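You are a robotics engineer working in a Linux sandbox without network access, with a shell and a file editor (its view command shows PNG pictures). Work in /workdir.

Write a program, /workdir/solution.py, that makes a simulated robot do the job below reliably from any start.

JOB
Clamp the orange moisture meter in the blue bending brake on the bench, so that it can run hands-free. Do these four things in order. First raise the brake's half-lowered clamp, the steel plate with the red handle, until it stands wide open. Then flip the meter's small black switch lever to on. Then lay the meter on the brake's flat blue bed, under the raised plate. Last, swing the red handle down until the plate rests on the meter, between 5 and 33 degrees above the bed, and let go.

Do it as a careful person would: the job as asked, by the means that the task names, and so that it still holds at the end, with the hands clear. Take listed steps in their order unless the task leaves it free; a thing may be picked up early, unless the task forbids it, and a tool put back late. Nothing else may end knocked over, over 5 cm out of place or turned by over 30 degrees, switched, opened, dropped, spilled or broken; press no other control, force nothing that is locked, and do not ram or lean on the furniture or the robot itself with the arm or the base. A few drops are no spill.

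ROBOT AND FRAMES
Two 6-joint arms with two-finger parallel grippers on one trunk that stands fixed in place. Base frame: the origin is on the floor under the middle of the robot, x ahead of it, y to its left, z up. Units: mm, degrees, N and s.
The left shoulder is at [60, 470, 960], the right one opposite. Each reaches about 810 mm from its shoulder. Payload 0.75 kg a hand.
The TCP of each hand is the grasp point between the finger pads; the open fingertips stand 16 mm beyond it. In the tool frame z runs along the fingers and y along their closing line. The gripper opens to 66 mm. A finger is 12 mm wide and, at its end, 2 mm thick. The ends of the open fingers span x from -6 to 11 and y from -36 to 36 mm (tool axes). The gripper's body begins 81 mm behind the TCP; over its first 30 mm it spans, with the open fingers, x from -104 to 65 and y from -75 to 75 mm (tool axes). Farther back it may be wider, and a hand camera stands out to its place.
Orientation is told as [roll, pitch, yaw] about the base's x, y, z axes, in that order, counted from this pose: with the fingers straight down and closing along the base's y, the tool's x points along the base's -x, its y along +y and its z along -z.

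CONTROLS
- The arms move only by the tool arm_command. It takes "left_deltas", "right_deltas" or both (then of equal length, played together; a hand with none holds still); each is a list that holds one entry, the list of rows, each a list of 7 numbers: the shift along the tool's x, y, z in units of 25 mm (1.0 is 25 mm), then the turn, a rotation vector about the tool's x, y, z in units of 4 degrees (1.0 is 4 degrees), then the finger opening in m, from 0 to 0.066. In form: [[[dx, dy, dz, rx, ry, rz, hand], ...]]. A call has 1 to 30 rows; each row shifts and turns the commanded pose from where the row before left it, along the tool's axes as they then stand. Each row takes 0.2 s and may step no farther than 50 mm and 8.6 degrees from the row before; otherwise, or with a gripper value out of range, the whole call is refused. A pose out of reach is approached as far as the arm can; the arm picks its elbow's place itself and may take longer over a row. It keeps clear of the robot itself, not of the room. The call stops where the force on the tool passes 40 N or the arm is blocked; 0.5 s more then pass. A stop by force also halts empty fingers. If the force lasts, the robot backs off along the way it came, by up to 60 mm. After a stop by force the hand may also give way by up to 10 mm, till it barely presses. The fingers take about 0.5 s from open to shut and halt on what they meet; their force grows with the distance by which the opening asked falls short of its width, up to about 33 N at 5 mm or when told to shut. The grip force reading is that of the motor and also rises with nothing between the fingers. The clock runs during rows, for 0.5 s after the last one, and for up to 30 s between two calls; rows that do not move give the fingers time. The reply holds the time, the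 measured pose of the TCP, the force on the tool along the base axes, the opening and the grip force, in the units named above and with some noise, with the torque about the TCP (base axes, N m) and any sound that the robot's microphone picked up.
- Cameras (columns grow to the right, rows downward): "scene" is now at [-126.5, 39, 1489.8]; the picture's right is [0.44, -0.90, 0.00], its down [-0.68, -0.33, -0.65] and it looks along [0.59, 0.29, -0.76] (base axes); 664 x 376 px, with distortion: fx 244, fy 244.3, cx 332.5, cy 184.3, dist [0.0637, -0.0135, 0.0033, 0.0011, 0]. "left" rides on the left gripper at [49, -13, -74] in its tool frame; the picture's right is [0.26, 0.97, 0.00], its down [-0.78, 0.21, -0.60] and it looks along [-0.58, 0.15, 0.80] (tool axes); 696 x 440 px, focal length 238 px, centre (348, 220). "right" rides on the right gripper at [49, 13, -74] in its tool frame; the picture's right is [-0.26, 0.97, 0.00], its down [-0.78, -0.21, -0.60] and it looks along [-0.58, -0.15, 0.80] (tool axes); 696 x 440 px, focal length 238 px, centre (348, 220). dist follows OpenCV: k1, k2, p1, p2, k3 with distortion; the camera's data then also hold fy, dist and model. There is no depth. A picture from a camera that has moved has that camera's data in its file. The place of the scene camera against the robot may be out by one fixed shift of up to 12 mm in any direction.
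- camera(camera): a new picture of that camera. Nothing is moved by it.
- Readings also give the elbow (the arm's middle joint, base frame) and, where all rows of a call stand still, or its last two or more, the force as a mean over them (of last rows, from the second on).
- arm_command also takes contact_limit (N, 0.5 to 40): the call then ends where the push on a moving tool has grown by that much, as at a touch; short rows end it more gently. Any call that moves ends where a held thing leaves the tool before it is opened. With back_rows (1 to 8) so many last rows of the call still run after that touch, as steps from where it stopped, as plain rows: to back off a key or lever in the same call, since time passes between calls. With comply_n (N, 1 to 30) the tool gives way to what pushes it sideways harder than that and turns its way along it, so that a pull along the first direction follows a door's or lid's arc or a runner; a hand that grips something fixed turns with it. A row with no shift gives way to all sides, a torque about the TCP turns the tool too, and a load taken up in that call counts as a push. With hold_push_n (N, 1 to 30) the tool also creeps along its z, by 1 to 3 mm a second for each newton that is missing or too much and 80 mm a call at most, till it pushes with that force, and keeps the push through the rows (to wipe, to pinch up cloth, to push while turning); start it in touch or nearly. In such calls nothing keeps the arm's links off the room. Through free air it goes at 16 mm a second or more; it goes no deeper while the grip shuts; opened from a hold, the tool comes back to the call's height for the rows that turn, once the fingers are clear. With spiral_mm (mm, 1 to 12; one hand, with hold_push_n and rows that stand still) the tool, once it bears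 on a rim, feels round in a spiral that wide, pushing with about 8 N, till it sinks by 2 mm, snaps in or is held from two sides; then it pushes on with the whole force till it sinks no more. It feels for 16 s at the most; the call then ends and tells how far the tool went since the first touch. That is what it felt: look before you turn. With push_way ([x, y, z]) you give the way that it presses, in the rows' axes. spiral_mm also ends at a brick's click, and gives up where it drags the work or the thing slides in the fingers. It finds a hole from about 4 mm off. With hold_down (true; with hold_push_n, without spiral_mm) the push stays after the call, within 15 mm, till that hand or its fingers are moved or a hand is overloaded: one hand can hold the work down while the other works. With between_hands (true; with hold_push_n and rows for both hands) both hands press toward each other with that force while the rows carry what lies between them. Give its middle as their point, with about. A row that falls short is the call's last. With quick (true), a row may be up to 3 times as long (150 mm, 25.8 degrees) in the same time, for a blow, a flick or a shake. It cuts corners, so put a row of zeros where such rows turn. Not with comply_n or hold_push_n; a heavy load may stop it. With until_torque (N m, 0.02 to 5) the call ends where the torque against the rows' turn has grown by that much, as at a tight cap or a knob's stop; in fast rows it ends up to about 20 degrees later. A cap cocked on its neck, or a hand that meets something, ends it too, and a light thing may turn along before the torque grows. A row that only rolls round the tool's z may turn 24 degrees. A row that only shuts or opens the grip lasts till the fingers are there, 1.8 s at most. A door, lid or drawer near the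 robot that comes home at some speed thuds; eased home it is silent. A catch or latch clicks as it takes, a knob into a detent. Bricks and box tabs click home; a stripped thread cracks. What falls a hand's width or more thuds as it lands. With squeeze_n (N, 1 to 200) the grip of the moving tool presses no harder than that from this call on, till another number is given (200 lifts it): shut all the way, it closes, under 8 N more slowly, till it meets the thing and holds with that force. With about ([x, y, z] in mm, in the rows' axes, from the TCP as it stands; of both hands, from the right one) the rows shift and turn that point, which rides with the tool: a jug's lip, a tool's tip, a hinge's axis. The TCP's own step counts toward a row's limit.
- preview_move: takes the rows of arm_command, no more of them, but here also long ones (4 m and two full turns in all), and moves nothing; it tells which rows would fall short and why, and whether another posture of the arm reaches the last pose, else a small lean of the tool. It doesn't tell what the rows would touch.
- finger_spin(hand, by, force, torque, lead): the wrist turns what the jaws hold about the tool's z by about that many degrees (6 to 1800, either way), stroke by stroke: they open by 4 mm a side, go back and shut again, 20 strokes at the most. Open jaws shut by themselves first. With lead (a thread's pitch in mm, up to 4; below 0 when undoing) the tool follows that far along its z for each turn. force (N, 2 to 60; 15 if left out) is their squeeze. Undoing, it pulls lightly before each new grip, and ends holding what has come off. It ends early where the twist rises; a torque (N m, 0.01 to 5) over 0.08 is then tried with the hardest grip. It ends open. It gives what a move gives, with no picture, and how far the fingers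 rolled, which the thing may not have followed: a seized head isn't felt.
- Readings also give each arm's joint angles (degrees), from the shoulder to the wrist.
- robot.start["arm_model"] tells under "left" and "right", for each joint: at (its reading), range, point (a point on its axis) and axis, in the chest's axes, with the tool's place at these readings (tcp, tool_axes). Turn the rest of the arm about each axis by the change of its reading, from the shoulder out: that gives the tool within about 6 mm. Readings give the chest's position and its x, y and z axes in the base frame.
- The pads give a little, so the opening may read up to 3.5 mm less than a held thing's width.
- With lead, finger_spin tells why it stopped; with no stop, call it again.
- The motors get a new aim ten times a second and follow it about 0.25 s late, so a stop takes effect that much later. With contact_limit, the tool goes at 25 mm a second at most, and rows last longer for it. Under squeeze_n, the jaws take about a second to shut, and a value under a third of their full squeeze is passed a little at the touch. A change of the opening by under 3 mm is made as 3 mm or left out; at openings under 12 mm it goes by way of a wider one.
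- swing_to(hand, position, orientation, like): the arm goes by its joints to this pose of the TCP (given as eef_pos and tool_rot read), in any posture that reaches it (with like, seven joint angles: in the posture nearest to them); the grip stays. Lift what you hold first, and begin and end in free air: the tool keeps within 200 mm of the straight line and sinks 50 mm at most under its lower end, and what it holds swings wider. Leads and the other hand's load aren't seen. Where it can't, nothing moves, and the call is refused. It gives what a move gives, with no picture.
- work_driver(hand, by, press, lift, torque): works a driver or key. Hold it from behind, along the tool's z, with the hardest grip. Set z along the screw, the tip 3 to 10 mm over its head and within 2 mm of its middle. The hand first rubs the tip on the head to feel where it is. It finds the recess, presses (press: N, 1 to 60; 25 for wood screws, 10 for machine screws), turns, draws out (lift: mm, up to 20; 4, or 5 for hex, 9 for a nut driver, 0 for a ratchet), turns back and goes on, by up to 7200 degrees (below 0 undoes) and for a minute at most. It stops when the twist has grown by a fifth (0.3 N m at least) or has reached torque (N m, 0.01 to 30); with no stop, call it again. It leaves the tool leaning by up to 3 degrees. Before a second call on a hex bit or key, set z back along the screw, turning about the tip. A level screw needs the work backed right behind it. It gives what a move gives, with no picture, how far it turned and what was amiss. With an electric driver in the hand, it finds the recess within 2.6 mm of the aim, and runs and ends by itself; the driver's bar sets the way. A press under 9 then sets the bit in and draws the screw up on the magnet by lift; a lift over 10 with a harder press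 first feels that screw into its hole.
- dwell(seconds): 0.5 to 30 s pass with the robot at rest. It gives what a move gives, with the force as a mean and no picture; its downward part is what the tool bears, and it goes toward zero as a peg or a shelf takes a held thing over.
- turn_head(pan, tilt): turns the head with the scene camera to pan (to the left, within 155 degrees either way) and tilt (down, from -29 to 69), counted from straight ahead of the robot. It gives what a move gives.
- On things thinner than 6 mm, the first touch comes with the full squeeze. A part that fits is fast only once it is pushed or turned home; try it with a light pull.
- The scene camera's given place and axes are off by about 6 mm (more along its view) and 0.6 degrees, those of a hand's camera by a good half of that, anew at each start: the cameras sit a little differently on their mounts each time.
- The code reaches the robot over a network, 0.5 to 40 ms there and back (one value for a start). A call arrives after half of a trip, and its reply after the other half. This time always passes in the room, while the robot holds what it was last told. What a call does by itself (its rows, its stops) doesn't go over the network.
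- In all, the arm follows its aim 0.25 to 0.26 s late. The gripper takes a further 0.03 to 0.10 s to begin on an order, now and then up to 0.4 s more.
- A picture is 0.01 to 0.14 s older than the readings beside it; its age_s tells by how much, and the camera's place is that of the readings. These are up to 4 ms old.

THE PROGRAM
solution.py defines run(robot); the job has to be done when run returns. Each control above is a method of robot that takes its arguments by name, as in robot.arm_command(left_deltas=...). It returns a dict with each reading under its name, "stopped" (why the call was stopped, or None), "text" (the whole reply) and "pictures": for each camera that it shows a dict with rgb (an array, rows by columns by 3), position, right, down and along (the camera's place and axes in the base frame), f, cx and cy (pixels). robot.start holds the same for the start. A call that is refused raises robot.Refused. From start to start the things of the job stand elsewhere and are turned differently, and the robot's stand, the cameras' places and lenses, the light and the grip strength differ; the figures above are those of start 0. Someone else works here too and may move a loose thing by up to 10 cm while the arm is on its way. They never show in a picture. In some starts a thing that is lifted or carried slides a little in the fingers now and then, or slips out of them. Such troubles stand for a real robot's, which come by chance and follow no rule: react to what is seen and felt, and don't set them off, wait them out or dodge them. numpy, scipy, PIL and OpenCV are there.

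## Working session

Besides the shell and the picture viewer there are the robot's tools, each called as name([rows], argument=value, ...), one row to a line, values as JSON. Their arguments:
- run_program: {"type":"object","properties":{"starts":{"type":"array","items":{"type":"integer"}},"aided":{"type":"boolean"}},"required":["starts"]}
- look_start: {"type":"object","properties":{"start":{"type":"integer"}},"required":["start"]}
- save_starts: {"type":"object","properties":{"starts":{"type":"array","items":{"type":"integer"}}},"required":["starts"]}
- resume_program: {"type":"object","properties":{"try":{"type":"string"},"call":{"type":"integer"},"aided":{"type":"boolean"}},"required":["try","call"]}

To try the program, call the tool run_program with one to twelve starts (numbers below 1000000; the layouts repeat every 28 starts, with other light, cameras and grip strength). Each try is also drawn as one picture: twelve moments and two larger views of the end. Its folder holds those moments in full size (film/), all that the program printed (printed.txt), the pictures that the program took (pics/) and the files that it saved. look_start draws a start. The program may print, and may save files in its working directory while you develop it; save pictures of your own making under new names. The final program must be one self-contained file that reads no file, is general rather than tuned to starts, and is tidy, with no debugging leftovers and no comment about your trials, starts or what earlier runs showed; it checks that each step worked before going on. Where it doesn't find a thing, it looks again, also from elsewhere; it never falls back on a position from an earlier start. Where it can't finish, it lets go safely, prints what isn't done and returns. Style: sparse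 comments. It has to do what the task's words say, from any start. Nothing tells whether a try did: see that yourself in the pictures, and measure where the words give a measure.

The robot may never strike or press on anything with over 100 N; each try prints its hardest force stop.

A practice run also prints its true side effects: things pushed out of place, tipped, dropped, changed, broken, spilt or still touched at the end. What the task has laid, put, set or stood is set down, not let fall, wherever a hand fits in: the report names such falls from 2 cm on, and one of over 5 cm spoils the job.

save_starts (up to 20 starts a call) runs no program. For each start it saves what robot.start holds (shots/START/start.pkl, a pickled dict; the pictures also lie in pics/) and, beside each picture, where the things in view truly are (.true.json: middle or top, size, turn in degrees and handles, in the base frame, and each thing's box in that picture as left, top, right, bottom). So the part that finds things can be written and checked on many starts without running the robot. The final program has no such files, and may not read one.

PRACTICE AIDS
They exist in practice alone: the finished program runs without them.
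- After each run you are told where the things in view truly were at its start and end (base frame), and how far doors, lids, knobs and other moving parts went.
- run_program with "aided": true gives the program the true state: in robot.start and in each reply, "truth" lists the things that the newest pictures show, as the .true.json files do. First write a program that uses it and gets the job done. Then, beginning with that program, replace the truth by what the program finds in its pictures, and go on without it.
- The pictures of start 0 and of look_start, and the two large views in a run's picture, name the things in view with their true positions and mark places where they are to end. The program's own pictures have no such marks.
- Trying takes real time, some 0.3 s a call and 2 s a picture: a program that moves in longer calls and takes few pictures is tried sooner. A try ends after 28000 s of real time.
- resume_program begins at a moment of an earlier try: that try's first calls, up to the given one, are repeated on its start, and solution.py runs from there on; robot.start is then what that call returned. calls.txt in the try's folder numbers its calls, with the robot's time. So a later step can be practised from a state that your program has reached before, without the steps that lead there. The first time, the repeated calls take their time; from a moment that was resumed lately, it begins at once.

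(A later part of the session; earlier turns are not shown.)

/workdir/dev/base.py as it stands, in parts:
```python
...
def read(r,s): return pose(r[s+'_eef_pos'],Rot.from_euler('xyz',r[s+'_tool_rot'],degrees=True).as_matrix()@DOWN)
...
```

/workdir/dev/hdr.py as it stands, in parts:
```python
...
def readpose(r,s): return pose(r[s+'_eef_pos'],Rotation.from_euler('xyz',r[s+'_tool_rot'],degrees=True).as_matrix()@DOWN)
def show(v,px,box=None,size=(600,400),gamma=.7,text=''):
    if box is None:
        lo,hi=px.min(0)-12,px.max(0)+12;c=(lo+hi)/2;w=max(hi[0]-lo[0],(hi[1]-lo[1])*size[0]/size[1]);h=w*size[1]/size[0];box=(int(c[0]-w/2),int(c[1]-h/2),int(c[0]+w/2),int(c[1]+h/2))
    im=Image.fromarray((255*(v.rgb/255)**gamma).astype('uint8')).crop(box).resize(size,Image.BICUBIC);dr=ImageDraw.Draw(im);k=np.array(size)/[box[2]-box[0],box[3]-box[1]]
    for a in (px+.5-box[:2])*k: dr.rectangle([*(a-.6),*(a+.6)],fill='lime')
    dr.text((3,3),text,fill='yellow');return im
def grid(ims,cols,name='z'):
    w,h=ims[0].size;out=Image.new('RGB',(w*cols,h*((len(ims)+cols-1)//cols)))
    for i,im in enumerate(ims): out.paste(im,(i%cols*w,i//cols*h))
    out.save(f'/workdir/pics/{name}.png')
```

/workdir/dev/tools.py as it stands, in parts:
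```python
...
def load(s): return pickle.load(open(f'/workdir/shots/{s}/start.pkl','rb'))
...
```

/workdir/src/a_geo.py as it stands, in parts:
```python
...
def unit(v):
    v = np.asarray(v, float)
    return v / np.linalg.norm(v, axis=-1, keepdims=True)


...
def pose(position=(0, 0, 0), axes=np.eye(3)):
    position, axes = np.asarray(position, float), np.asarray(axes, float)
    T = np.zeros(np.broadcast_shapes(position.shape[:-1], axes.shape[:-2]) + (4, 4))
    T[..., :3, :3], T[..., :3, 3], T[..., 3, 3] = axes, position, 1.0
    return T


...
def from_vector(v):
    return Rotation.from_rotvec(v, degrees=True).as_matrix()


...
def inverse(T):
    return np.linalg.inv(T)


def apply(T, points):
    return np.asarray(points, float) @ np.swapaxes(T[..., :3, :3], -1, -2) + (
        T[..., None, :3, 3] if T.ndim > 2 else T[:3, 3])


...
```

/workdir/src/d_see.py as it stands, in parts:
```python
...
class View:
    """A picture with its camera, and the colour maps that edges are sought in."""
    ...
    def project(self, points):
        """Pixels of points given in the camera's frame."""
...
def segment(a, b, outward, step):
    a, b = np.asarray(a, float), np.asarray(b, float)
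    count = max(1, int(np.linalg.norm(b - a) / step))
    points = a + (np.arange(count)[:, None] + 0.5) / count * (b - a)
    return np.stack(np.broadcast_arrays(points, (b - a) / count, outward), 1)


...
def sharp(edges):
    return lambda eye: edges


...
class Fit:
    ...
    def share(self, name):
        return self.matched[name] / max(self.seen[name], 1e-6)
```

```bash
cd /workdir; cat src/d_see.py; cat dev/hdr.py dev/tools.py dev/f2.py dev/base.py
```

```text
# ---------------------------------------------------------------- pictures

class View:
    """A picture with its camera, and the colour maps that edges are sought in."""

    def __init__(self, picture):
        u, _, vt = np.linalg.svd(np.array([picture["right"], picture["down"], picture["along"]], float).T)
        self.camera = pose(picture["position"], u @ vt)
        self.focus = np.array([picture["f"], picture.get("fy", picture["f"])])
        self.centre = np.array([picture["cx"], picture["cy"]])
        self.dist = np.array(picture.get("dist", np.zeros(5)), float)
        self.rgb = cv2.GaussianBlur(np.asarray(picture["rgb"], np.float32), (0, 0), 0.7)
        self.size = np.array(self.rgb.shape[1::-1])
        self.blocked = np.zeros(self.rgb.shape[:2], np.uint8)
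        r, g, b = np.moveaxis(np.log(self.rgb + 12), 2, 0)
        root = np.sqrt(self.rgb + 4)
        self.maps = {"any": np.dstack([g, 2 * (b - r)]) / 0.25,
                     "light": g / 0.25,
                     "blue": (b - r) / 0.25,
                     "red": (r - g - np.abs(g - b)) / 0.2,
                     "orange": (root[..., 0] - root[..., 1]) / 0.6}

    def project(self, points):
        """Pixels of points given in the camera's frame."""
        xy = points[..., :2] / np.maximum(points[..., 2:], 1.0)
        x, y = np.moveaxis(np.clip(xy, -1.9, 1.9), -1, 0)
        k1, k2, p1, p2, k3 = self.dist
        r2 = x * x + y * y
        radial = 1 + r2 * (k1 + r2 * (k2 + r2 * k3))
        bent = [x * radial + 2 * p1 * x * y + p2 * (r2 + 2 * x * x), y * radial + p1 * (r2 + 2 * y * y) + 2 * p2 * x * y]
        return np.stack(bent, -1) * self.focus + self.centre

    def on_plane(self, pixels, height):
        """Where the rays through these pixels meet a level plane."""
        K = np.array([[self.focus[0], 0, self.centre[0]], [0, self.focus[1], self.centre[1]], [0, 0, 1]])
        xy = cv2.undistortPoints(np.asarray(pixels, float).reshape(-1, 1, 2), K, self.dist)[:, 0]
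        rays = np.c_[xy, np.ones(len(xy))] @ self.camera[:3, :3].T
        return self.camera[:3, 3] + rays * (height - self.camera[2, 3]) / np.minimum(rays[:, 2:], -1e-3)

    def shows(self, pixels):
        inside = ((pixels > 4) & (pixels < self.size - 5)).all(-1)
        x, y = np.moveaxis(np.clip(pixels, 0, self.size - 1).astype(int), -1, 0)
        return inside & (self.blocked[y, x] == 0)

    def sample(self, image, pixels):
        flat = pixels.reshape(-1, pixels.shape[-2], 2).astype(np.float32)
        out = cv2.remap(image, flat, None, cv2.INTER_LINEAR, borderMode=cv2.BORDER_REPLICATE)
        return out.reshape(pixels.shape[:-1] + (-1,))

    def edges(self, kind, pixels, normals, reach, keep=5):
        """Offsets along the normals, and strengths, of the clearest steps down in a colour map."""
        offsets = np.arange(-reach - 1.5, reach + 1.6, 0.5)
        spots = pixels[:, None] + offsets[:, None] * normals[:, None]
        colour = self.sample(self.maps[kind], spots)
        step = colour[:, :-4] - colour[:, 4:]
        step = np.linalg.norm(step, axis=2) if kind == "any" else step[..., 0]
        a, b, c = step[:, :-2], step[:, 1:-1], step[:, 2:]
        offsets = offsets[3:-3] + 0.25 * (c - a) / np.maximum(2 * b - a - c, 1e-6)
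        strength = np.where((b >= a) & (b > c) & (b > 0.2) & self.shows(spots[:, 3:-3]), np.tanh(b), 0)
        best = np.argsort(-strength, axis=1)[:, :keep]
        return np.take_along_axis(np.clip(offsets, -99, 99), best, 1), np.take_along_axis(strength, best, 1)


# An outline gives, for an eye in its own frame, points with their tangent steps and outward directions.

def segment(a, b, outward, step):
    a, b = np.asarray(a, float), np.asarray(b, float)
    count = max(1, int(np.linalg.norm(b - a) / step))
    points = a + (np.arange(count)[:, None] + 0.5) / count * (b - a)
    return np.stack(np.broadcast_arrays(points, (b - a) / count, outward), 1)


def box_edges(solid, step):
    parts = []
    for F, half in zip(solid.frames, solid.half):
        for axis, s, t in itertools.product(range(3), (-1, 1), (-1, 1)):
            side, along = np.roll([0, s, t], axis), np.roll([1, 0, 0], axis)
            parts.append(segment(*apply(F, [(side - along) * half, (side + along) * half]), F[:3, :3] @ side, step))
    return np.concatenate(parts)


def frame_edges(x, y0, y1, z, way, step):
    corners = np.array([(-x, y0, z), (x, y0, z), (x, y1, z), (-x, y1, z)], float)
    return np.concatenate([segment(a, b, way * unit(np.cross(b - a, UP)), step)
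                           for a, b in zip(corners, np.roll(corners, -1, 0))])


def sharp(edges):
    return lambda eye: edges


def rounded(edges, radius):
    """The silhouette of tubes round these edges; of only their outer quarter, where they have an outside."""
    centre, step, outward = np.moveaxis(edges, 1, 0)
    tangent = unit(step)

    def outline(eye):
        toward = eye - centre
        toward -= tangent * (toward * tangent).sum(1, keepdims=True)
        lean = np.minimum(radius / np.linalg.norm(toward, axis=1, keepdims=True), 1)
        normals = [lean * unit(toward) + way * np.sqrt(1 - lean ** 2) * np.cross(tangent, unit(toward)) for way in (-1, 1)]
        return np.concatenate([np.stack([centre + radius * n, step, n], 1)[(n * outward).min(1) >= 0] for n in normals])
    return outline


class Fit:
    """Finds the values at which the outlines of some things lie on a picture's edges.

    things maps a name to (outline, colour map) pairs. arrange(values) gives the camera's pose and
    each thing's pose; solids maps names to the boxes that hide what lies behind them.
    """

    def __init__(self, view, things, solids, arrange, start, spread, reach=30, guesses=150):
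        self.view, self.things, self.solids, self.arrange = view, things, solids, arrange
        self.start, self.spread = np.array(start, float), np.array(spread, float)
        self.values = self.start.copy()
        rng = np.random.default_rng(0)
        rounds = ((reach, guesses, 1.0, (reach / 5, reach / 8, 3, 2, 1.5)), (reach / 3, guesses // 5, 0.25, (3, 2, 1.5, 1.2)),
                  (4, 1, 0, (1.5, 1.2, 1.0)), (3, 1, 0, (1.0, 1.0)))
        for reach, count, scatter, blurs in rounds:
            trials = rng.normal(size=(max(count, 1), len(self.spread))) * scatter
            trials[0] = 0
            self.refine(reach, trials, blurs)

    def gather(self, reach):
        view = self.view
        camera, poses = self.arrange(self.values)
        nudged = [self.arrange(self.values + 0.01 * d) for d in np.diag(self.spread)]
        solid = [item for name, boxes in self.solids.items() for item in boxes.moved(poses[name]).items]
        found = []
        for name, outlines in self.things.items():
            T = inverse(camera) @ poses[name]
            for outline, kind in outlines:
                point, step, outward = np.moveaxis(outline(inverse(T)[:3, 3]), 1, 0)
                seen = view.shows(view.project(apply(T, point))) & (apply(T, point)[:, 2] > 25)
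                if solid:
                    seen &= ~Boxes(solid).hides(camera[:3, 3], apply(poses[name], point))
                if not seen.any():
                    continue
                point, step, outward = point[seen], step[seen], outward[seen]
                pixel = view.project(apply(T, point))
                along = view.project(apply(T, point + step)) - pixel
                normal = unit(along[:, ::-1] * [1, -1] + 1e-9)
                normal *= np.sign(((view.project(apply(T, point + outward)) - pixel) * normal).sum(1) + 1e-9)[:, None]
                slope = [((view.project(apply(inverse(c) @ p[name], point)) - pixel) * normal).sum(1) * 100 for c, p in nudged]
                weight = np.minimum(np.linalg.norm(along, axis=1) / 4, 1.5)
                found.append((np.full(len(point), name), pixel, weight, np.transpose(slope), *view.edges(kind, pixel, normal, reach)))
        return [np.concatenate(column) for column in zip(*found)]

    def refine(self, reach, trials, blurs):
        self.seen, self.matched = dict.fromkeys(self.things, 0.0), dict.fromkeys(self.things, 0.0)
        self.score, self.doubt = 0.0, self.spread
        found = self.gather(reach)
        if not found:
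            return
        names, self.pixels, weight, slope, offsets, strengths = found
        gone = (self.values - self.start) / self.spread
        for blur in (*blurs, blurs[-1]):
            likely = strengths * np.exp(-0.5 * ((offsets - (trials @ slope.T)[..., None]) / blur) ** 2)
            target, match = offsets[np.arange(len(offsets)), likely.argmax(2)], likely.max(2) * weight
            score = 0.4 * match.sum(1) - 0.5 * ((trials + gone) ** 2).sum(1)
            pull = match[..., None] * slope / blur ** 2
            information = np.swapaxes(pull, 1, 2) @ slope + np.eye(len(gone))
            trials = np.linalg.solve(information, ((pull * target[..., None]).sum(1) - gone)[..., None])[..., 0]
        best = score.argmax()
        self.values = self.values + trials[best] * self.spread
        self.score = score[best]
        self.doubt = np.sqrt(np.diag(np.linalg.inv(information[best]))) * self.spread
        for name in self.things:
            self.seen[name], self.matched[name] = weight[names == name].sum(), match[best, names == name].sum()

    def share(self, name):
        return self.matched[name] / max(self.seen[name], 1e-6)
import glob,pickle,sys,time,json
for f in sorted(glob.glob('/workdir/src/[a-y]_*.py')): exec(compile(open(f).read(),f,'exec'))
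from tools import load,truth,loadpic,zoom,Image,ImageDraw
from scipy.optimize import least_squares
np.set_printoptions(precision=1,suppress=True,linewidth=170)
def readpose(r,s): return pose(r[s+'_eef_pos'],Rotation.from_euler('xyz',r[s+'_tool_rot'],degrees=True).as_matrix()@DOWN)
def show(v,px,box=None,size=(600,400),gamma=.7,text=''):
    if box is None:
        lo,hi=px.min(0)-12,px.max(0)+12;c=(lo+hi)/2;w=max(hi[0]-lo[0],(hi[1]-lo[1])*size[0]/size[1]);h=w*size[1]/size[0];box=(int(c[0]-w/2),int(c[1]-h/2),int(c[0]+w/2),int(c[1]+h/2))
    im=Image.fromarray((255*(v.rgb/255)**gamma).astype('uint8')).crop(box).resize(size,Image.BICUBIC);dr=ImageDraw.Draw(im);k=np.array(size)/[box[2]-box[0],box[3]-box[1]]
    for a in (px+.5-box[:2])*k: dr.rectangle([*(a-.6),*(a+.6)],fill='lime')
    dr.text((3,3),text,fill='yellow');return im
def grid(ims,cols,name='z'):
    w,h=ims[0].size;out=Image.new('RGB',(w*cols,h*((len(ims)+cols-1)//cols)))
    for i,im in enumerate(ims): out.paste(im,(i%cols*w,i//cols*h))
    out.save(f'/workdir/pics/{name}.png')
import numpy as np, cv2, json, pickle
from PIL import Image, ImageDraw
def load(s): return pickle.load(open(f'/workdir/shots/{s}/start.pkl','rb'))
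def truth(s):
    T={}
    for c in ['left','right','scene']:
        for t in json.load(open(f'/workdir/shots/{s}/pics/000_{c}.true.json'))['things']: T[t['name']]=t
    return T
def loadpic(path):
    p=json.load(open(path[:-4]+'.json')); p['rgb']=np.array(Image.open(path).convert('RGB')); return p
def KD(p): return np.array([[p['f'],0,p['cx']],[0,p.get('fy',p['f']),p['cy']],[0,0,1.]]), np.array(p.get('dist',[0]*5),float)
def RC(p): return np.array([p['right'],p['down'],p['along']],float).T, np.array(p['position'],float)
def proj(p,X):
    R,c=RC(p);K,D=KD(p);X=(np.atleast_2d(np.array(X,float))-c)@R
    return cv2.projectPoints(X,np.zeros(3),np.zeros(3),K,D)[0][:,0]
def ray(p,uv):
    R,c=RC(p);K,D=KD(p);n=cv2.undistortPoints(np.array(uv,float).reshape(-1,1,2),K,D)[:,0]
    return c,np.c_[n,np.ones(len(n))]@R.T
def hit(p,uv,ax,val):
    c,d=ray(p,uv);t=(val-c[ax])/d[:,ax];return c+d*t[:,None]
def zoom(rgb,box,k,grid=20):
    x0,y0,x1,y1=box
    im=Image.fromarray(rgb).crop(box).resize(((x1-x0)*k,(y1-y0)*k),Image.BICUBIC)
    d=ImageDraw.Draw(im)
    if grid:
        for x in range((x0//grid+1)*grid,x1,grid):
            d.text(((x-x0+.5)*k,0),str(x),fill=(255,255,0))
            for y in range((y0//grid+1)*grid,y1,grid):
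                X,Y=(x-x0+.5)*k,(y-y0+.5)*k;d.line([X-3,Y,X+3,Y],fill=(0,255,0));d.line([X,Y-3,X,Y+3],fill=(0,255,0))
        for y in range((y0//grid+1)*grid,y1,grid): d.text((0,(y-y0+.5)*k),str(y),fill=(255,255,0))
    return im
exec(open('hdr.py').read())
V=[]
for s in range(28):
    d=load(s)
    for side in SIDES: v=View(d['pictures'][side]);V.append((v,inverse(readpose(d,side))@v.camera,side,s))
v,M,_,_=V[1]
obs=np.array([[(265.5,180),(276,200),(243.5,358),(131,247)],[(433,137),(434,162),(548,358),(579,138)]])
P=np.array([(11,33,16),(0,33,16),(-12,33,-30),(15,50,-25)],float)
P=least_squares(lambda p:np.r_[np.ravel([v.project(apply(inverse(M),p.reshape(4,3)*[1,w,1]))-o for w,o in zip((-1,1),obs)]),(p-P.ravel())*.3],P.ravel()).x.reshape(4,3);print(P)
def edges(P):
    out=[]
    for w in(-1,1):
        A,B,C,D=P*[1,w,1]
        for a,b,o,n in((A,B,[0,0,1],4),(B,C,[-1,0,0],20),(A,D,[0,w,.5],20)): out.append(segment(a,b,o,np.linalg.norm(a-b)/(n+.01)))
    return np.concatenate(out)
cam=lambda M,x:pose(M[:3,3]+x[:3],from_vector(x[3:])@M[:3,:3])
sp=[2.5,2.5,2.5,.3,.3,.3]
for it in range(3):
    F=[Fit(v,{'f':[(sharp(edges(P)),'any')]},{},lambda x:(cam(M,x),{'f':np.eye(4)}),np.zeros(6),sp,24,60) for v,M,_,_ in V]
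    data=[]
    for f,(v,M,_,_) in zip(F,V):
        I=inverse(cam(M,f.values));E=edges(P);u=v.project(apply(I,E[:,0]));t=v.project(apply(I,E[:,0]+E[:,1]))-u;n=unit(t[:,::-1]*[1,-1]);o,st=v.edges('any',u,n,4,1);data.append((u+o*n,n,st[:,0]))
    def res(p):
        E=edges(p[:12].reshape(4,3))[:,0];X=p[12:].reshape(-1,6)
        return np.concatenate([((v.project(apply(inverse(cam(M,x)),E))-tg)*n).sum(1)*w*2 for (v,M,_,_),x,(tg,n,w) in zip(V,X,data)]+[(X/sp).ravel(),(p[:12]-P.ravel())*.3])
    import scipy.sparse as ss
    S=ss.bmat([[np.ones((88*56,12)),ss.block_diag([np.ones((88,6))]*56)],[None,ss.eye(336)],[ss.eye(12),None]])
    p=least_squares(res,np.r_[P.ravel(),np.ravel([f.values for f in F])],jac_sparsity=S,loss='soft_l1',max_nfev=15).x;P=p[:12].reshape(4,3);X=p[12:].reshape(-1,6)
    print(P,X.mean(0),X.std(0),np.array([f.share('f') for f in F]).min())
print(np.c_[[f.values for f in F],[M[:3,3] for _,M,_,_ in V],[f.share('f')*100 for f in F]][:14]);print(F[0].doubt)
print((np.array([f.values[:3] for f in F])+[M[:3,3] for _,M,_,_ in V])[1::2].std(0))
import numpy as np, cv2, pickle
from scipy.spatial.transform import Rotation as Rot
np.set_printoptions(precision=1,suppress=True,linewidth=170)
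DOWN=np.diag([-1.,1,-1])
def unit(v): v=np.asarray(v,float); return v/np.linalg.norm(v)
def rot(axis,deg): return Rot.from_rotvec(unit(axis)*np.radians(deg)).as_matrix()
def pose(p,R):
    T=np.eye(4);T[:3,:3]=R;T[:3,3]=p;return T
def aim(z,x):
    z=unit(z);y=unit(np.cross(z,x));return np.c_[np.cross(y,z),y,z]
def read(r,s): return pose(r[s+'_eef_pos'],Rot.from_euler('xyz',r[s+'_tool_rot'],degrees=True).as_matrix()@DOWN)
def rpy(R): return Rot.from_matrix(R@DOWN).as_euler('xyz',degrees=True)
def diff(A,B): return B[:3,3]-A[:3,3], np.degrees(Rot.from_matrix(B[:3,:3]@A[:3,:3].T).as_rotvec())
class Rec:
    def __init__(s,robot): s.robot=robot;s.log=[('start',{},robot.start)];s.last=robot.start;s.cmd={k:read(robot.start,k) for k in('left','right')}
    def call(s,name,**kw):
        r=getattr(s.robot,name)(**kw);s.log.append((name,kw,r))
        if 'left_eef_pos' in r: s.last=r
        return r
    def save(s): pickle.dump(s.log,open('log.pkl','wb'))
    def go(s,side,T,grip=0.066,step=30,turn=6,hold=0,**kw):
        A=s.cmd[side];dp,dr=diff(A,T)
        n=max(1,int(np.ceil(max(np.linalg.norm(dp)/step,np.linalg.norm(dr)/turn))));rows=[];P=A
        for i in range(1,n+1):
            Q=pose(A[:3,3]+dp*i/n,Rot.from_rotvec(np.radians(dr)*i/n).as_matrix()@A[:3,:3]);D=np.linalg.inv(P)@Q
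            rows.append([*(D[:3,3]/25),*(np.degrees(Rot.from_matrix(D[:3,:3]).as_rotvec())/4),grip]);P=Q
        rows+=[[0]*6+[grip]]*hold
        for i in range(0,len(rows),30):
            r=s.call('arm_command',**{side+'_deltas':[[list(map(float,x)) for x in rows[i:i+30]]]},**kw)
            if r['stopped']: break
        M=read(r,side);s.cmd[side]=M if r['stopped'] else T
        print(len(s.log)-1,side,'t',r['time_s'],'at',M[:3,3],'err',*diff(T,M),'F',r[side+'_force'],'open',r[side+'_opening'],'q',r[side+'_joint angles'],'stop',r['stopped'],list(r.get('pictures',{})))
        return r
```

```bash
cd /workdir; cat dev/study.py dev/s1.py dev/s2.py dev/cal.py dev/m2.py dev/e2.py dev/sheet.py; ls runs/004_start0 runs/004_start0/pics; cat shots/0/pics/000_scene.true.json | head -c 3000
```

```text
exec(open('../src/a_geo.py').read()+open('../src/b_kin.py').read())
from tools import load,truth
np.set_printoptions(precision=1,suppress=True,linewidth=170)
st=load(0);K={s:Kinematics(st,s) for s in SIDES}
BR=[(570,235),(570,185),(620,235),(570,285),(620,185)]
def world(b,ang,handle=True):
    B=flat_pose(*b,860,0);W=(BRAKE_BODY+SURROUNDINGS+CLAMP_PLATE.moved(clamp_frame(ang)))
    if handle: W=W+CLAMP_HANDLE.moved(clamp_frame(ang))
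    return B,W.moved(B)+ROBOT_STAND
def clear(k,T,W,o=66,skip=6):
    q,room=k.solve(T);c,r=k.spheres(q,o);d=W.distance(c)-r;d[...,[0,1,2,6,7,8]]+=skip;return q,room,d.min(-1)
def grasp(g,t,f,h=21): return pose([0,g,h],turn(0,t)@turn(2,90+180*f)@DOWN)
exec(open('study.py').read())
print(K['left'].crank,K['left'].upper,K['left'].fore,K['left'].hand,K['left'].solve(pose([300.5,470.1,1158.3],turn(1,.4)@DOWN)))
print(grasp(0,30,0))
for b in BR:
  B,W=world(b,85)
  for s in SIDES:
    print(b,s)
    for yaw in range(-75,61,15):
        best=[]
        for t in range(-45,66,5):
            sc=-99
            for f in (0,1):
              for g in (0,-15):
                xs=np.arange(-55,1,11)
                T=np.array([B@flat_pose(x,-142,100,yaw)@grasp(g,t,f) for x in xs])
                q,room,d=clear(K[s],T,W,skip=20);sc=max(sc,np.minimum(room,d).max())
            if sc>3: best.append(f'{t}:{sc:.0f}')
        if best: print('   yaw',yaw,' '.join(best))
exec(open('study.py').read())
angs=np.array([10,20,35,50,65,77,86.])
own=CLAMP_PLATE+CLAMP_HANDLE
def hg(a,lam,k0,k1,h=32,deep=5):
    k=k0+(k1-k0)*(a-15)/70
    R0=np.array([[0,0,1],[0,-1,0],[1,0,0.]]) # tool z = +x, tool x = clamp +z
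    return clamp_frame(a)@pose([-94.5,-85,h],turn(2,lam)@turn(1,-k)@R0)@pose([0,0,deep])
C=[(p,hg(angs,*p)) for p in itertools.product(range(-20,41,5),range(-30,31,5),range(-10,41,5))]
T=np.array([c[1] for c in C]);sc=np.full((len(C),len(angs)),99.);rm=sc[:,0].copy();so=rm.copy();who=np.zeros(sc.shape,int)
for b in BR:
  B=flat_pose(*b,860,0);W=(BRAKE_BODY+SURROUNDINGS).moved(B)+ROBOT_STAND
  for j,a in enumerate(angs):
    q,room=K['left'].solve(B@T[:,j]);c,r=K['left'].spheres(q,44)
    d=W.distance(c)-r;who[:,j]=np.where(d.min(1)<sc[:,j],d.argmin(1),who[:,j]);sc[:,j]=np.minimum(sc[:,j],d.min(1));rm=np.minimum(rm,room)
    so=np.minimum(so,(own.moved(B@clamp_frame(a)).distance(c)-r).min(1))
for mx in (0,10,15,20,60):
  ii=[i for i in np.argsort(-sc.min(1)) if rm[i]>0 and so[i]>0 and abs(C[i][0][1]-C[i][0][2])<=mx][:4]
  for i in ii: print(C[i][0],sc[i].round(),who[i],'own',so[i].round(),'room',rm[i].round())
print(K['left'].solve(flat_pose(570,235,860,0)@hg(angs,15,-5,10))[0])
exec(open('../src/a_geo.py').read()+open('../src/b_kin.py').read()+open('../src/d_see.py').read())
from tools import loadpic,zoom,Image,ImageDraw
from scipy.optimize import least_squares
import glob,pickle
np.set_printoptions(precision=1,suppress=True,linewidth=170)
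D0=dict(L=130,yl0=-196,yl1=-136,yb=-132,yr=14,yp=12,zp=133,xpi=112,sx0=154,sx1=136,sy0=-146,sy1=-116,sz=85,Bx=170,By=-155,Bz=8,Lp=105,r0=-132,r1=-74,h0=-17,h1=-7,zl=89,ax0=82,ax1=100,ay=-95,ah=9,hx=90,hr=10,hy=-85,hz=59)
def model(d):
    d=type('D',(),d)
    body=boxes([(-d.L,d.L,d.yb,d.yr,d.Bz,100),(-d.L,d.L,d.yl0,d.yl1,d.zl,100),(-d.L,-d.xpi,-d.yp,d.yp,100,d.zp),(d.xpi,d.L,-d.yp,d.yp,100,d.zp),(-d.sx0,-d.sx1,d.sy0,d.sy1,d.Bz,d.sz),(-d.Bx,d.Bx,d.By,50,0,d.Bz)])
    pl=boxes([(-d.Lp,d.Lp,d.r0,d.r1,d.h0,d.h1),(-d.ax1,-d.ax0,d.ay,0,d.h1,d.ah),(d.ax0,d.ax1,d.ay,0,d.h1,d.ah)])
    ends=[((-d.hx+15,d.hy,d.hz),(d.hx-15,d.hy,d.hz))]+[((s*d.hx,d.hy,14),(s*d.hx,d.hy,d.hz-14)) for s in(-1,1)]
    return body,pl,ends,d.hr
def pts(d,ang,eye,n=None):
    body,pl,ends,hr=model(d);C=clamp_frame(ang);e=apply(inverse(C),eye)
    def tr(s): return np.stack([apply(C,s[:,0]),s[:,1]@C[:3,:3].T,s[:,2]@C[:3,:3].T],1)
    a=box_outline(body)(eye);b=tr(box_outline(pl)(e));c=tr(tube_outline(ends,hr)(e))
    return np.concatenate([a,b,c]),np.r_[np.zeros(len(a)+len(b)),np.ones(len(c))],body+pl.moved(C)
# fixed sample counts so that dimensions can vary
_seg=segment
def segment(a,b,o,step):
    a,b=np.asarray(a,float),np.asarray(b,float);L=np.linalg.norm(b-a);n=20 if L>120 else 8 if L>45 else 3
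    return _seg(a,b,o,L/(n+.01))
def camera(v,B,x): return inverse(B)@pose(v.camera[:3,3]+x[:3],from_vector(x[3:])@v.camera[:3,:3])
def fingermask(v,side):
    m=np.zeros(v.blocked.shape,np.uint8)
    for P in ([(268,172),(284,200),(238,440),(0,440),(0,275)],[(426,128),(696,130),(696,440),(590,440),(426,165)]):
        P=np.array(P)
        if side=='left': P[:,0]=695-P[:,0]
        cv2.fillPoly(m,[P],1)
    v.blocked=cv2.dilate(m,np.ones((9,9)))
def match(v,cam,d,ang,R):
    S,k,solid=pts(d,ang,cam[:3,3]);I=inverse(cam);X=apply(I,S[:,0]);u=v.project(X)
    t=v.project(apply(I,S[:,0]+S[:,1]))-u;n=unit(t[:,::-1]*[1,-1]+1e-9);o=v.project(apply(I,S[:,0]+S[:,2]))-u;n*=np.sign((o*n).sum(1)+1e-9)[:,None]
    ok=v.shows(u)&(X[:,2]>30)&~solid.hides(cam[:3,3],S[:,0]);off=np.arange(-R,R+.1,.25)
    E=np.where(k[:,None]==0,v.edge_strength('any',u,n,off),v.edge_strength('red',u,n,off));E=np.minimum(E,3)*np.exp(-(off/R)**2/1.5)
    j=E.argmax(1);w=np.clip(E.max(1),0,1)*ok*(E.max(1)>.25)
    return u+off[j,None]*n,n,w,u,ok
if __name__=='__main__':
    files=[f'../runs/004_start0/pics/{k}_right.png' for k in('006','008','010','012','015','017','020','022')]+['../runs/005_start0/pics/011_right.png']
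    V=[View(loadpic(f)) for f in files];B=flat_pose(570,235,860,0);X=[]
    for v in V:
        fingermask(v,'right');best=None;rng=np.random.default_rng(0)
        for tr in range(12):
            x=np.r_[0,0,0,rng.normal(size=3)*1.5]
            for R in(10,7,5,3,2):
                tg,n,w,u,ok=match(v,camera(v,B,x),D0,35,R);S=pts(D0,35,camera(v,B,x)[:3,3])[0][:,0]
                x=least_squares(lambda x:np.r_[((v.project(apply(inverse(camera(v,B,x)),S))-tg)*n).sum(1)*w,x/[8,8,8,3,3,3]],x,loss='cauchy',f_scale=R/3,max_nfev=5).x
            if best is None or w.sum()>best[0]: best=(w.sum(),x,ok.sum())
        print(best);X.append(best[1])
    d=dict(D0);names=[k for k in D0 if k not in('hy','hz')]
    for R in(4,3,2,2):
        M=[match(v,camera(v,B,x),d,35,R) for v,x in zip(V,X)]
        def res(p):
            dd={**d,**dict(zip(names,p))};out=[(p[:len(names)]-[D0[k] for k in names])/6]
            for v,x,(tg,n,w,u,ok) in zip(V,p[len(names):].reshape(-1,6),M):
                c=camera(v,B,x);S=pts(dd,35,c[:3,3])[0][:,0];out+=[(((v.project(apply(inverse(c),S))-tg)*n).sum(1)*w)[w>0],x/[8,8,8,3,3,3]]
            return np.concatenate(out)
        p=least_squares(res,np.r_[[d[k] for k in names],np.ravel(X)],loss='cauchy',f_scale=R/3,max_nfev=4).x
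        d.update(zip(names,p));X=p[len(names):].reshape(-1,6)
    print({k:round(float(x),1) for k,x in d.items()});print(X)
    pickle.dump((files,[camera(v,B,x) for v,x in zip(V,X)],d),open('cal.pkl','wb'))
    out=Image.new('RGB',(1800,1200))
    for i,(j,box) in enumerate([(0,(280,200,580,400)),(5,(180,0,580,266)),(6,(100,0,580,320)),(8,(0,0,420,280))]):
        v=V[j];tg,n,w,u,ok=match(v,camera(v,B,X[j]),d,35,2);im=Image.fromarray((255*(v.rgb/255)**.7).astype('uint8')).crop(box).resize((900,600),Image.BICUBIC);dr=ImageDraw.Draw(im);k=900/(box[2]-box[0])
        for a in (u[ok]+.5-box[:2])*k: dr.ellipse([*(a-1.5),*(a+1.5)],fill='lime')
        out.paste(im,(i%2*900,i//2*600))
    out.save('../pics/z.png')
exec(open('../src/a_geo.py').read()+open('../src/b_kin.py').read()+open('../src/d_see.py').read())
from tools import loadpic,zoom,Image,ImageDraw
import pickle
files,cams,d=pickle.load(open('cal.pkl','rb'))
S=boxes([(-272, 1200, -282, 545, -18, 0), (-245, -207, 88, 126, 0, 625), (-252, 1200, 126, 138, 0, 720),(-168, 1200, 0, 126, 412, 560),(150,175,-290,-130,105,135)])
out=Image.new('RGB',(1800,1140))
for i,j in enumerate([8,3,7,0]):
    v=View(loadpic(files[j]));k=900/696
    im=Image.fromarray((255*(v.rgb/255)**.6).astype('uint8')).resize((900,569),Image.BICUBIC);dr=ImageDraw.Draw(im)
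    P=box_outline(S,6)(0)[:,0];P=P[~S.hides(cams[j][:3,3],P)];X=apply(inverse(cams[j]),P);u=v.project(X[X[:,2]>20])
    for a in (u+.5)*k: dr.point(tuple(a),fill='lime');dr.point(tuple(a+[1,0]),fill='lime')
    out.paste(im,(i%2*900,i//2*570))
out.save('../pics/z.png')
def run(robot):
    R=Rec(robot);C={s:Chain(robot.start,s) for s in('left','right')};rng=np.random.default_rng(0)
    def go(s,T,**k):
        r=R.go(s,T,**k);q=joints(r,s);print('     dq',np.round(q-C[s].ik(T,q),2).tolist(),'fk',*diff(read(r,s),C[s].fk(q)))
    try:
        go('left',pose([200,470,1158],DOWN))
        go('left',pose([200,250,1158],rot([0,0,1],-57)@DOWN))
        L=pose([170,60,1200],aim([0,-1,-.01],[0,0,-1]))
        r=R.call('swing_to',hand='left',position=[170,60,1200],orientation=list(rpy(L[:3,:3])));print(r['text']);R.cmd['left']=L
        go('left',L,hold=2)
        R.call('turn_head',pan=20,tilt=45);R.call('camera',camera='scene')
        go('right',pose([300,-200,1200],rot([0,0,1],50)@DOWN))
        go('right',pose([230,-80,1200],aim([0,1,-.6],[0,0,-1])));R.call('camera',camera='right')
        for a in (90,170):
            go('left',pose([170,60,1200],L[:3,:3]@rot([0,0,1],a)));R.call('camera',camera='scene');R.call('camera',camera='right')
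        go('left',pose([170,60,1200],L[:3,:3]@rot([0,0,1],90)),grip=0.0,hold=3);R.call('camera',camera='scene');R.call('camera',camera='left');R.call('camera',camera='right')
        T=pose([380,-90,1020],aim([.2,.4,-.85],[-.4,-.9,0]))
        go('right',T)
        for d in ([0,0,5],[0,0,10],[0,0,20],[0,0,30],[0,0,25],[0,0,20],[0,0,10],[0,0,0],[0,0,-10],[0,0,-20],[0,0,-20],[4,0,-20],[8,0,-20],[12,0,-20],[8,0,-20],[4,0,-20],[0,0,-20],[0,0,-20]):
            go('right',pose(T[:3,3]+d,T[:3,:3]))
    finally: R.save()
import sys,glob
from PIL import Image, ImageDraw
def sheet(files,out,cols=3,scale=1):
    w,h=int(696*scale),int(440*scale)
    im=Image.new('RGB',(w*cols,h*((len(files)+cols-1)//cols)))
    for i,f in enumerate(files):
        a=Image.open(f).convert('RGB');k=min(w/a.width,h/a.height);a=a.resize((int(a.width*k),int(a.height*k)),Image.LANCZOS)
        ImageDraw.Draw(a).text((3,3),'/'.join(f.split('/')[-3::2]),fill=(255,255,0));im.paste(a,((i%cols)*w,(i//cols)*h))
    im.save(out)
if __name__=='__main__': sheet(sys.argv[3:],'/workdir/pics/z.png',int(sys.argv[1]),float(sys.argv[2]))
runs/004_start0:
calls.txt
film
film.png
log.pkl
pics
printed.txt
solution.py

runs/004_start0/pics:
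000_left.json
000_left.png
000_right.json
000_right.png
000_scene.json
000_scene.png
006_right.json
006_right.png
008_right.json
008_right.png
010_right.json
010_right.png
012_right.json
012_right.png
015_right.json
015_right.png
017_right.json
017_right.png
020_right.json
020_right.png
022_right.json
022_right.png
024_right.json
024_right.png
025_scene.json
025_scene.png
{"time_s": 0.0, "things": [{"name": "flashing brake clamp", "centre": [570.0, 170.0, 1035.0], "handles": [[570.0, 199.0, 1078.0]], "moves": "turns", "axis": [-1.0, 0.0, 0.0], "pivot": [570.0, 235.0, 981.0], "now": 35.0, "shut_open": [0.0, 85.0], "box": [356, 85, 414, 142]}, {"name": "moisture meter power switch", "centre": [394.0, -25.0, 904.0], "handles": [[390.0, -27.0, 912.0]], "moves": "turns", "axis": [-0.41, 0.91, 0.0], "pivot": [399.0, -22.0, 890.0], "now": -0.0, "shut_open": [0.0, 50.0], "box": [424, 199, 432, 203]}, {"name": "moisture meter", "centre": [431.0, -8.0, 874.0], "size": [56.0, 143.0, 28.0], "yaw": -66.0, "tilt": 0, "foot_top_z": [860.0, 888.0], "box": [410, 179, 437, 217]}, {"name": "flashing brake bed", "top": [570.0, 105.0, 960.0], "size": [180.0, 132.0], "yaw": 0.0}, {"name": "emergency light cord", "centre": [565.0, 413.0, 1117.0], "corners": [[648.0, 405.0, 1146.0], [469.0, 422.0, 1171.0], [469.0, 422.0, 1155.0], [650.0, 401.0, 1279.0]], "top_z": 1279.0}, {"name": "anchors tilt bin", "centre": [487.0, 267.0, 1321.0], "handles": [[488.0, 220.0, 1400.0]], "moves": "turns", "axis": [1.0, 0.0, 0.0], "pivot": [488.0, 238.0, 1279.0], "now": -0.0, "shut_open": [0.0, 42.0], "box": [360, -6, 384, 41]}, {"name": "duct fan wheel", "centre": [577.0, 620.0, 960.0], "moves": "turns", "axis": [-1.0, 0.0, 0.0], "pivot": [580.0, 620.0, 960.0], "now": -0.0, "shut_open": [0.0, 360.0], "box": [268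, 91, 285, 114]}, {"name": "barb tees tilt bin", "centre": [612.0, 267.0, 1321.0], "handles": [[612.0, 220.0, 1400.0]], "moves": "turns", "axis": [1.0, 0.0, 0.0], "pivot": [612.0, 238.0, 1279.0], "now": -0.0, "shut_open": [0.0, 42.0], "box": [380, -6, 398, 23]}]}
```

View /workdir/start0/pics/000_scene.png

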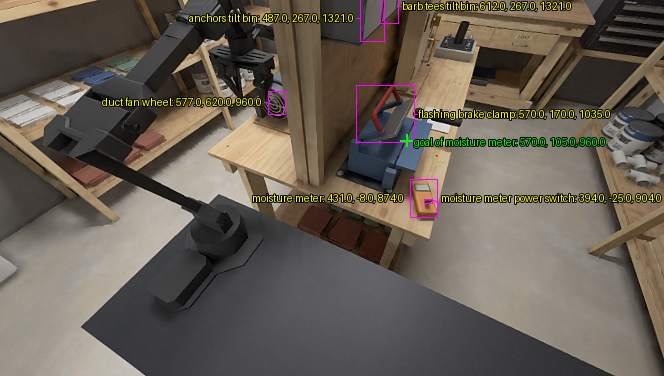

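```bash
cd /workdir; python3 dev/sheet.py 3 0.9 runs/004_start0/pics/0{06,08,10,12,15,17,20,22}_right.png
```

```text
(no output)
```

View /workdir/pics/z.png

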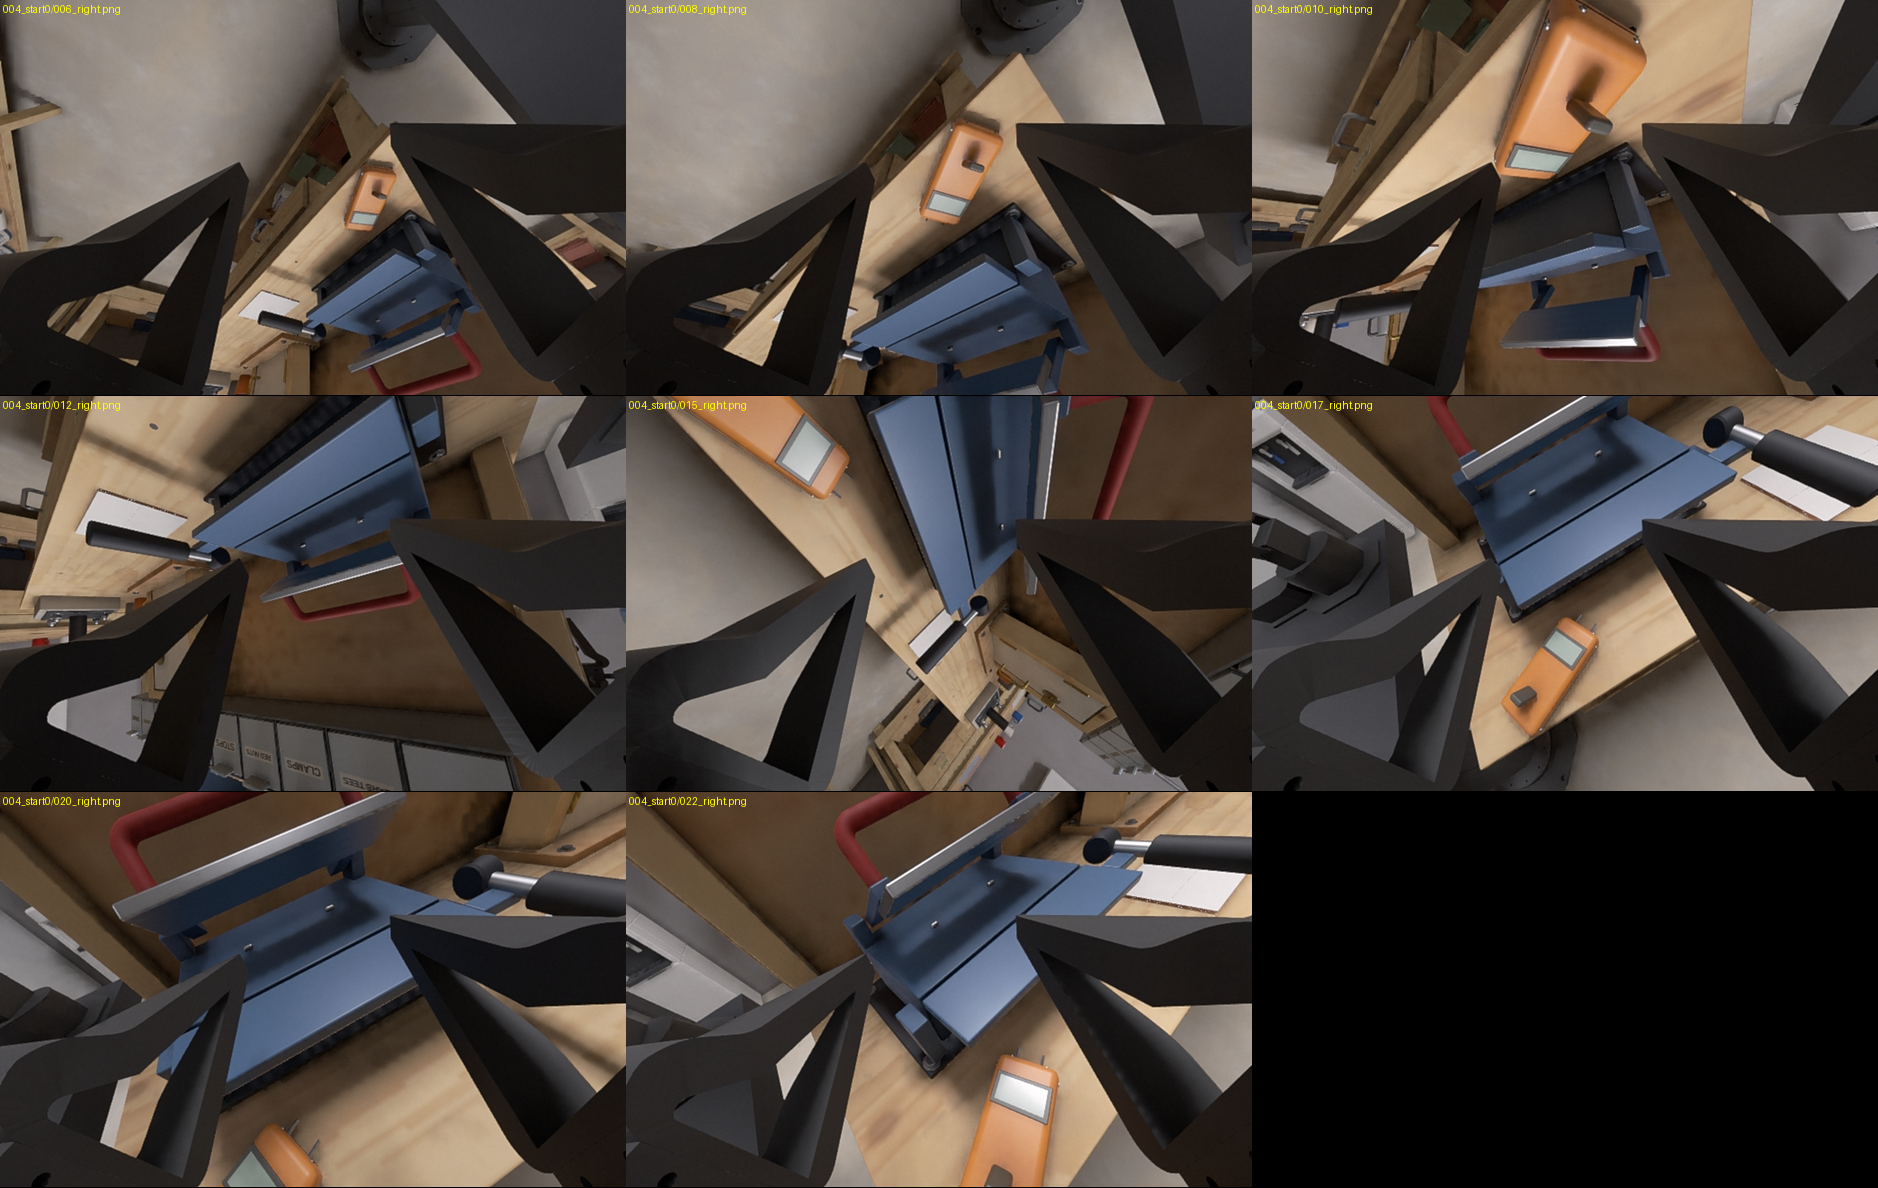

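```bash
cd /workdir/dev; cat > f3.py <<'EOF'
exec(open('hdr.py').read())
import scipy.sparse as ss
V=[]
for s in range(28):
    d=load(s)
    for side in SIDES: v=View(d['pictures'][side]);V.append((v,inverse(readpose(d,side))@v.camera,side,s))
v,M,_,_=V[1]
cam=lambda M,x:pose(M[:3,3]+x[:3],from_vector(x[3:])@M[:3,:3])
M1=cam(M,np.r_[-5,-2.3,-.7,0,0,0])
# outer ridge: a point on it seen in both fingers
P=np.array([(8,34.1,15.9),(-1.7,33.8,15.4),(-33.9,42.9,-71.8),(15,50,-25)],float)
obs=[((265.5,180),(131,247)),((433,137),(579,138))]
def res(D):
    o=[]
    for w,(a,b) in zip((-1,1),obs):
        u=v.project(apply(inverse(M1),D*[1,w,1]));n=unit(np.subtract(b,a))[::-1]*[1,-1];o.append((u-a)@n)
    return np.r_[o,D[2]+25]
P[3]=least_squares(res,P[3]).x;print(P,v.project(apply(inverse(M1),P)),v.project(apply(inverse(M1),P*[1,-1,1])))
def edges(P):
    out=[]
    for w in(-1,1):
        A,B,C,D=P*[1,w,1]
        for a,b,o,n in((A,B,[0,0,1],4),(B,C,[-1,0,0],20),(A,D,[0,w,.5],20)): out.append(segment(a,b,o,np.linalg.norm(a-b)/(n+.01)))
    return np.concatenate(out)
sp=[2.5,2.5,2.5,.3,.3,.3]
for it in range(3):
    F=[Fit(v,{'f':[(sharp(edges(P)),'any')]},{},lambda x:(cam(M,x),{'f':np.eye(4)}),np.zeros(6),sp,24,100) for v,M,_,_ in V]
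    data=[]
    for f,(v,M,_,_) in zip(F,V):
        I=inverse(cam(M,f.values));E=edges(P);u=v.project(apply(I,E[:,0]));t=v.project(apply(I,E[:,0]+E[:,1]))-u;n=unit(t[:,::-1]*[1,-1]);o,st=v.edges('any',u,n,4,1);data.append((u+o*n,n,st[:,0]))
    def res(p):
        E=edges(p[:12].reshape(4,3))[:,0];X=p[12:].reshape(-1,6)
        return np.concatenate([((v.project(apply(inverse(cam(M,x)),E))-tg)*n).sum(1)*w*2 for (v,M,_,_),x,(tg,n,w) in zip(V,X,data)]+[(X/sp).ravel(),(p[:12]-P.ravel())*np.r_[[.3]*8,30,.3,.3,30]])
    S=ss.bmat([[np.ones((88*56,12)),ss.block_diag([np.ones((88,6))]*56)],[None,ss.eye(336)],[ss.eye(12),None]])
    p=least_squares(res,np.r_[P.ravel(),np.ravel([f.values for f in F])],jac_sparsity=S,loss='soft_l1',max_nfev=25).x;P=p[:12].reshape(4,3);X=p[12:].reshape(-1,6)
    print(P,X.mean(0),X.std(0),np.array([f.share('f') for f in F]).min())
print(np.c_[[f.values for f in F],[M[:3,3] for _,M,_,_ in V],[f.share('f')*100 for f in F]][:14]);print(F[0].doubt)
k=np.argsort([f.share('f') for f in F])
grid([show(V[i][0],F[i].pixels,(0,60,696,440),(696,380),text=str(V[i][2:])) for i in [1,*k[:3]]],2)
EOF
time python3 f3.py
```

```text
[[  8.   34.1  15.9]
 [ -1.7  33.8  15.4]
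 [-33.9  42.9 -71.8]
 [ 15.9  54.8 -25. ]] [[429.8 137.9]
 [430.8 161.9]
 [626.6 505.1]
 [581.1 138. ]] [[266.4 179.6]
 [276.6 198.9]
 [211.2 513.5]
 [146.6 239.2]]
[[  8.4  33.1  15.6]
 [ -1.   32.6  14.3]
 [-30.7  40.5 -71.8]
 [ 17.3  48.7 -25. ]] [-0.4 -0.1  0.  -0.1 -0.  -0.1] [2.7 1.8 3.2 0.2 0.2 0.4] 0.5437694637468878
[[  9.4  32.3  13.6]
 [  0.3  31.7  12.3]
 [-28.6  39.3 -71.8]
 [ 17.9  47.2 -25. ]] [-0.3  0.1  0.1 -0.1  0.  -0. ] [2.7 1.9 3.3 0.2 0.2 0.4] 0.7051295715408932
[[ 10.1  31.7  12.2]
 [  1.1  31.2  11. ]
 [-27.2  38.6 -71.8]
 [ 18.3  46.1 -25. ]] [-0.3  0.1  0.1 -0.1  0.   0. ] [2.6 1.9 3.1 0.2 0.2 0.4] 0.6742973873355157
[[ -5.6   0.8   6.9   0.    0.   -0.2  47.9 -12.9 -73.9  93.5]
 [ -5.3  -1.6   0.4   0.   -0.1   0.6  49.1  13.8 -74.9  67.4]
 [ -0.1  -0.7   1.4   0.3  -0.   -0.1  48.6 -12.  -74.1  96.2]
 [  3.6  -2.1  -3.5  -0.    0.1  -1.   46.2  11.2 -70.4  81.5]
 [ -1.3   0.3   3.7   0.    0.1  -0.4  47.8 -12.2 -73.7  93. ]
 [ -3.9  -0.2   4.4  -0.3  -0.2   0.1  49.8  12.7 -75.2  90.5]
 [  1.6   2.7  -2.2   0.    0.   -0.1  48.1 -13.2 -74.1  90.6]
 [ -3.5   0.7   4.9  -0.4  -0.1   0.2  48.6  14.1 -75.2  93.8]
 [ -3.8   0.6   1.9   0.1  -0.2  -0.1  47.7 -12.8 -74.1  95.7]
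 [  2.9   5.1  -0.6   0.1   0.1  -0.1  49.   13.8 -74.8  92.5]
 [ -2.7   1.    1.6  -0.1  -0.3  -0.3  48.9 -12.1 -73.8  96.1]
 [  3.4   0.9   2.6  -0.2   0.2   0.4  48.8  11.9 -74.7  92.1]
 [  1.7   4.   -4.7  -0.1  -0.1  -0.4  48.1 -13.5 -74.1  91.1]
 [  1.9  -2.6   0.8  -0.   -0.    0.3  48.3  14.  -74.9  90.7]]
[0.1 0.2 0.2 0.1 0.1 0.1]
real	0m9.050s
user	0m8.408s
sys	0m0.691s
```

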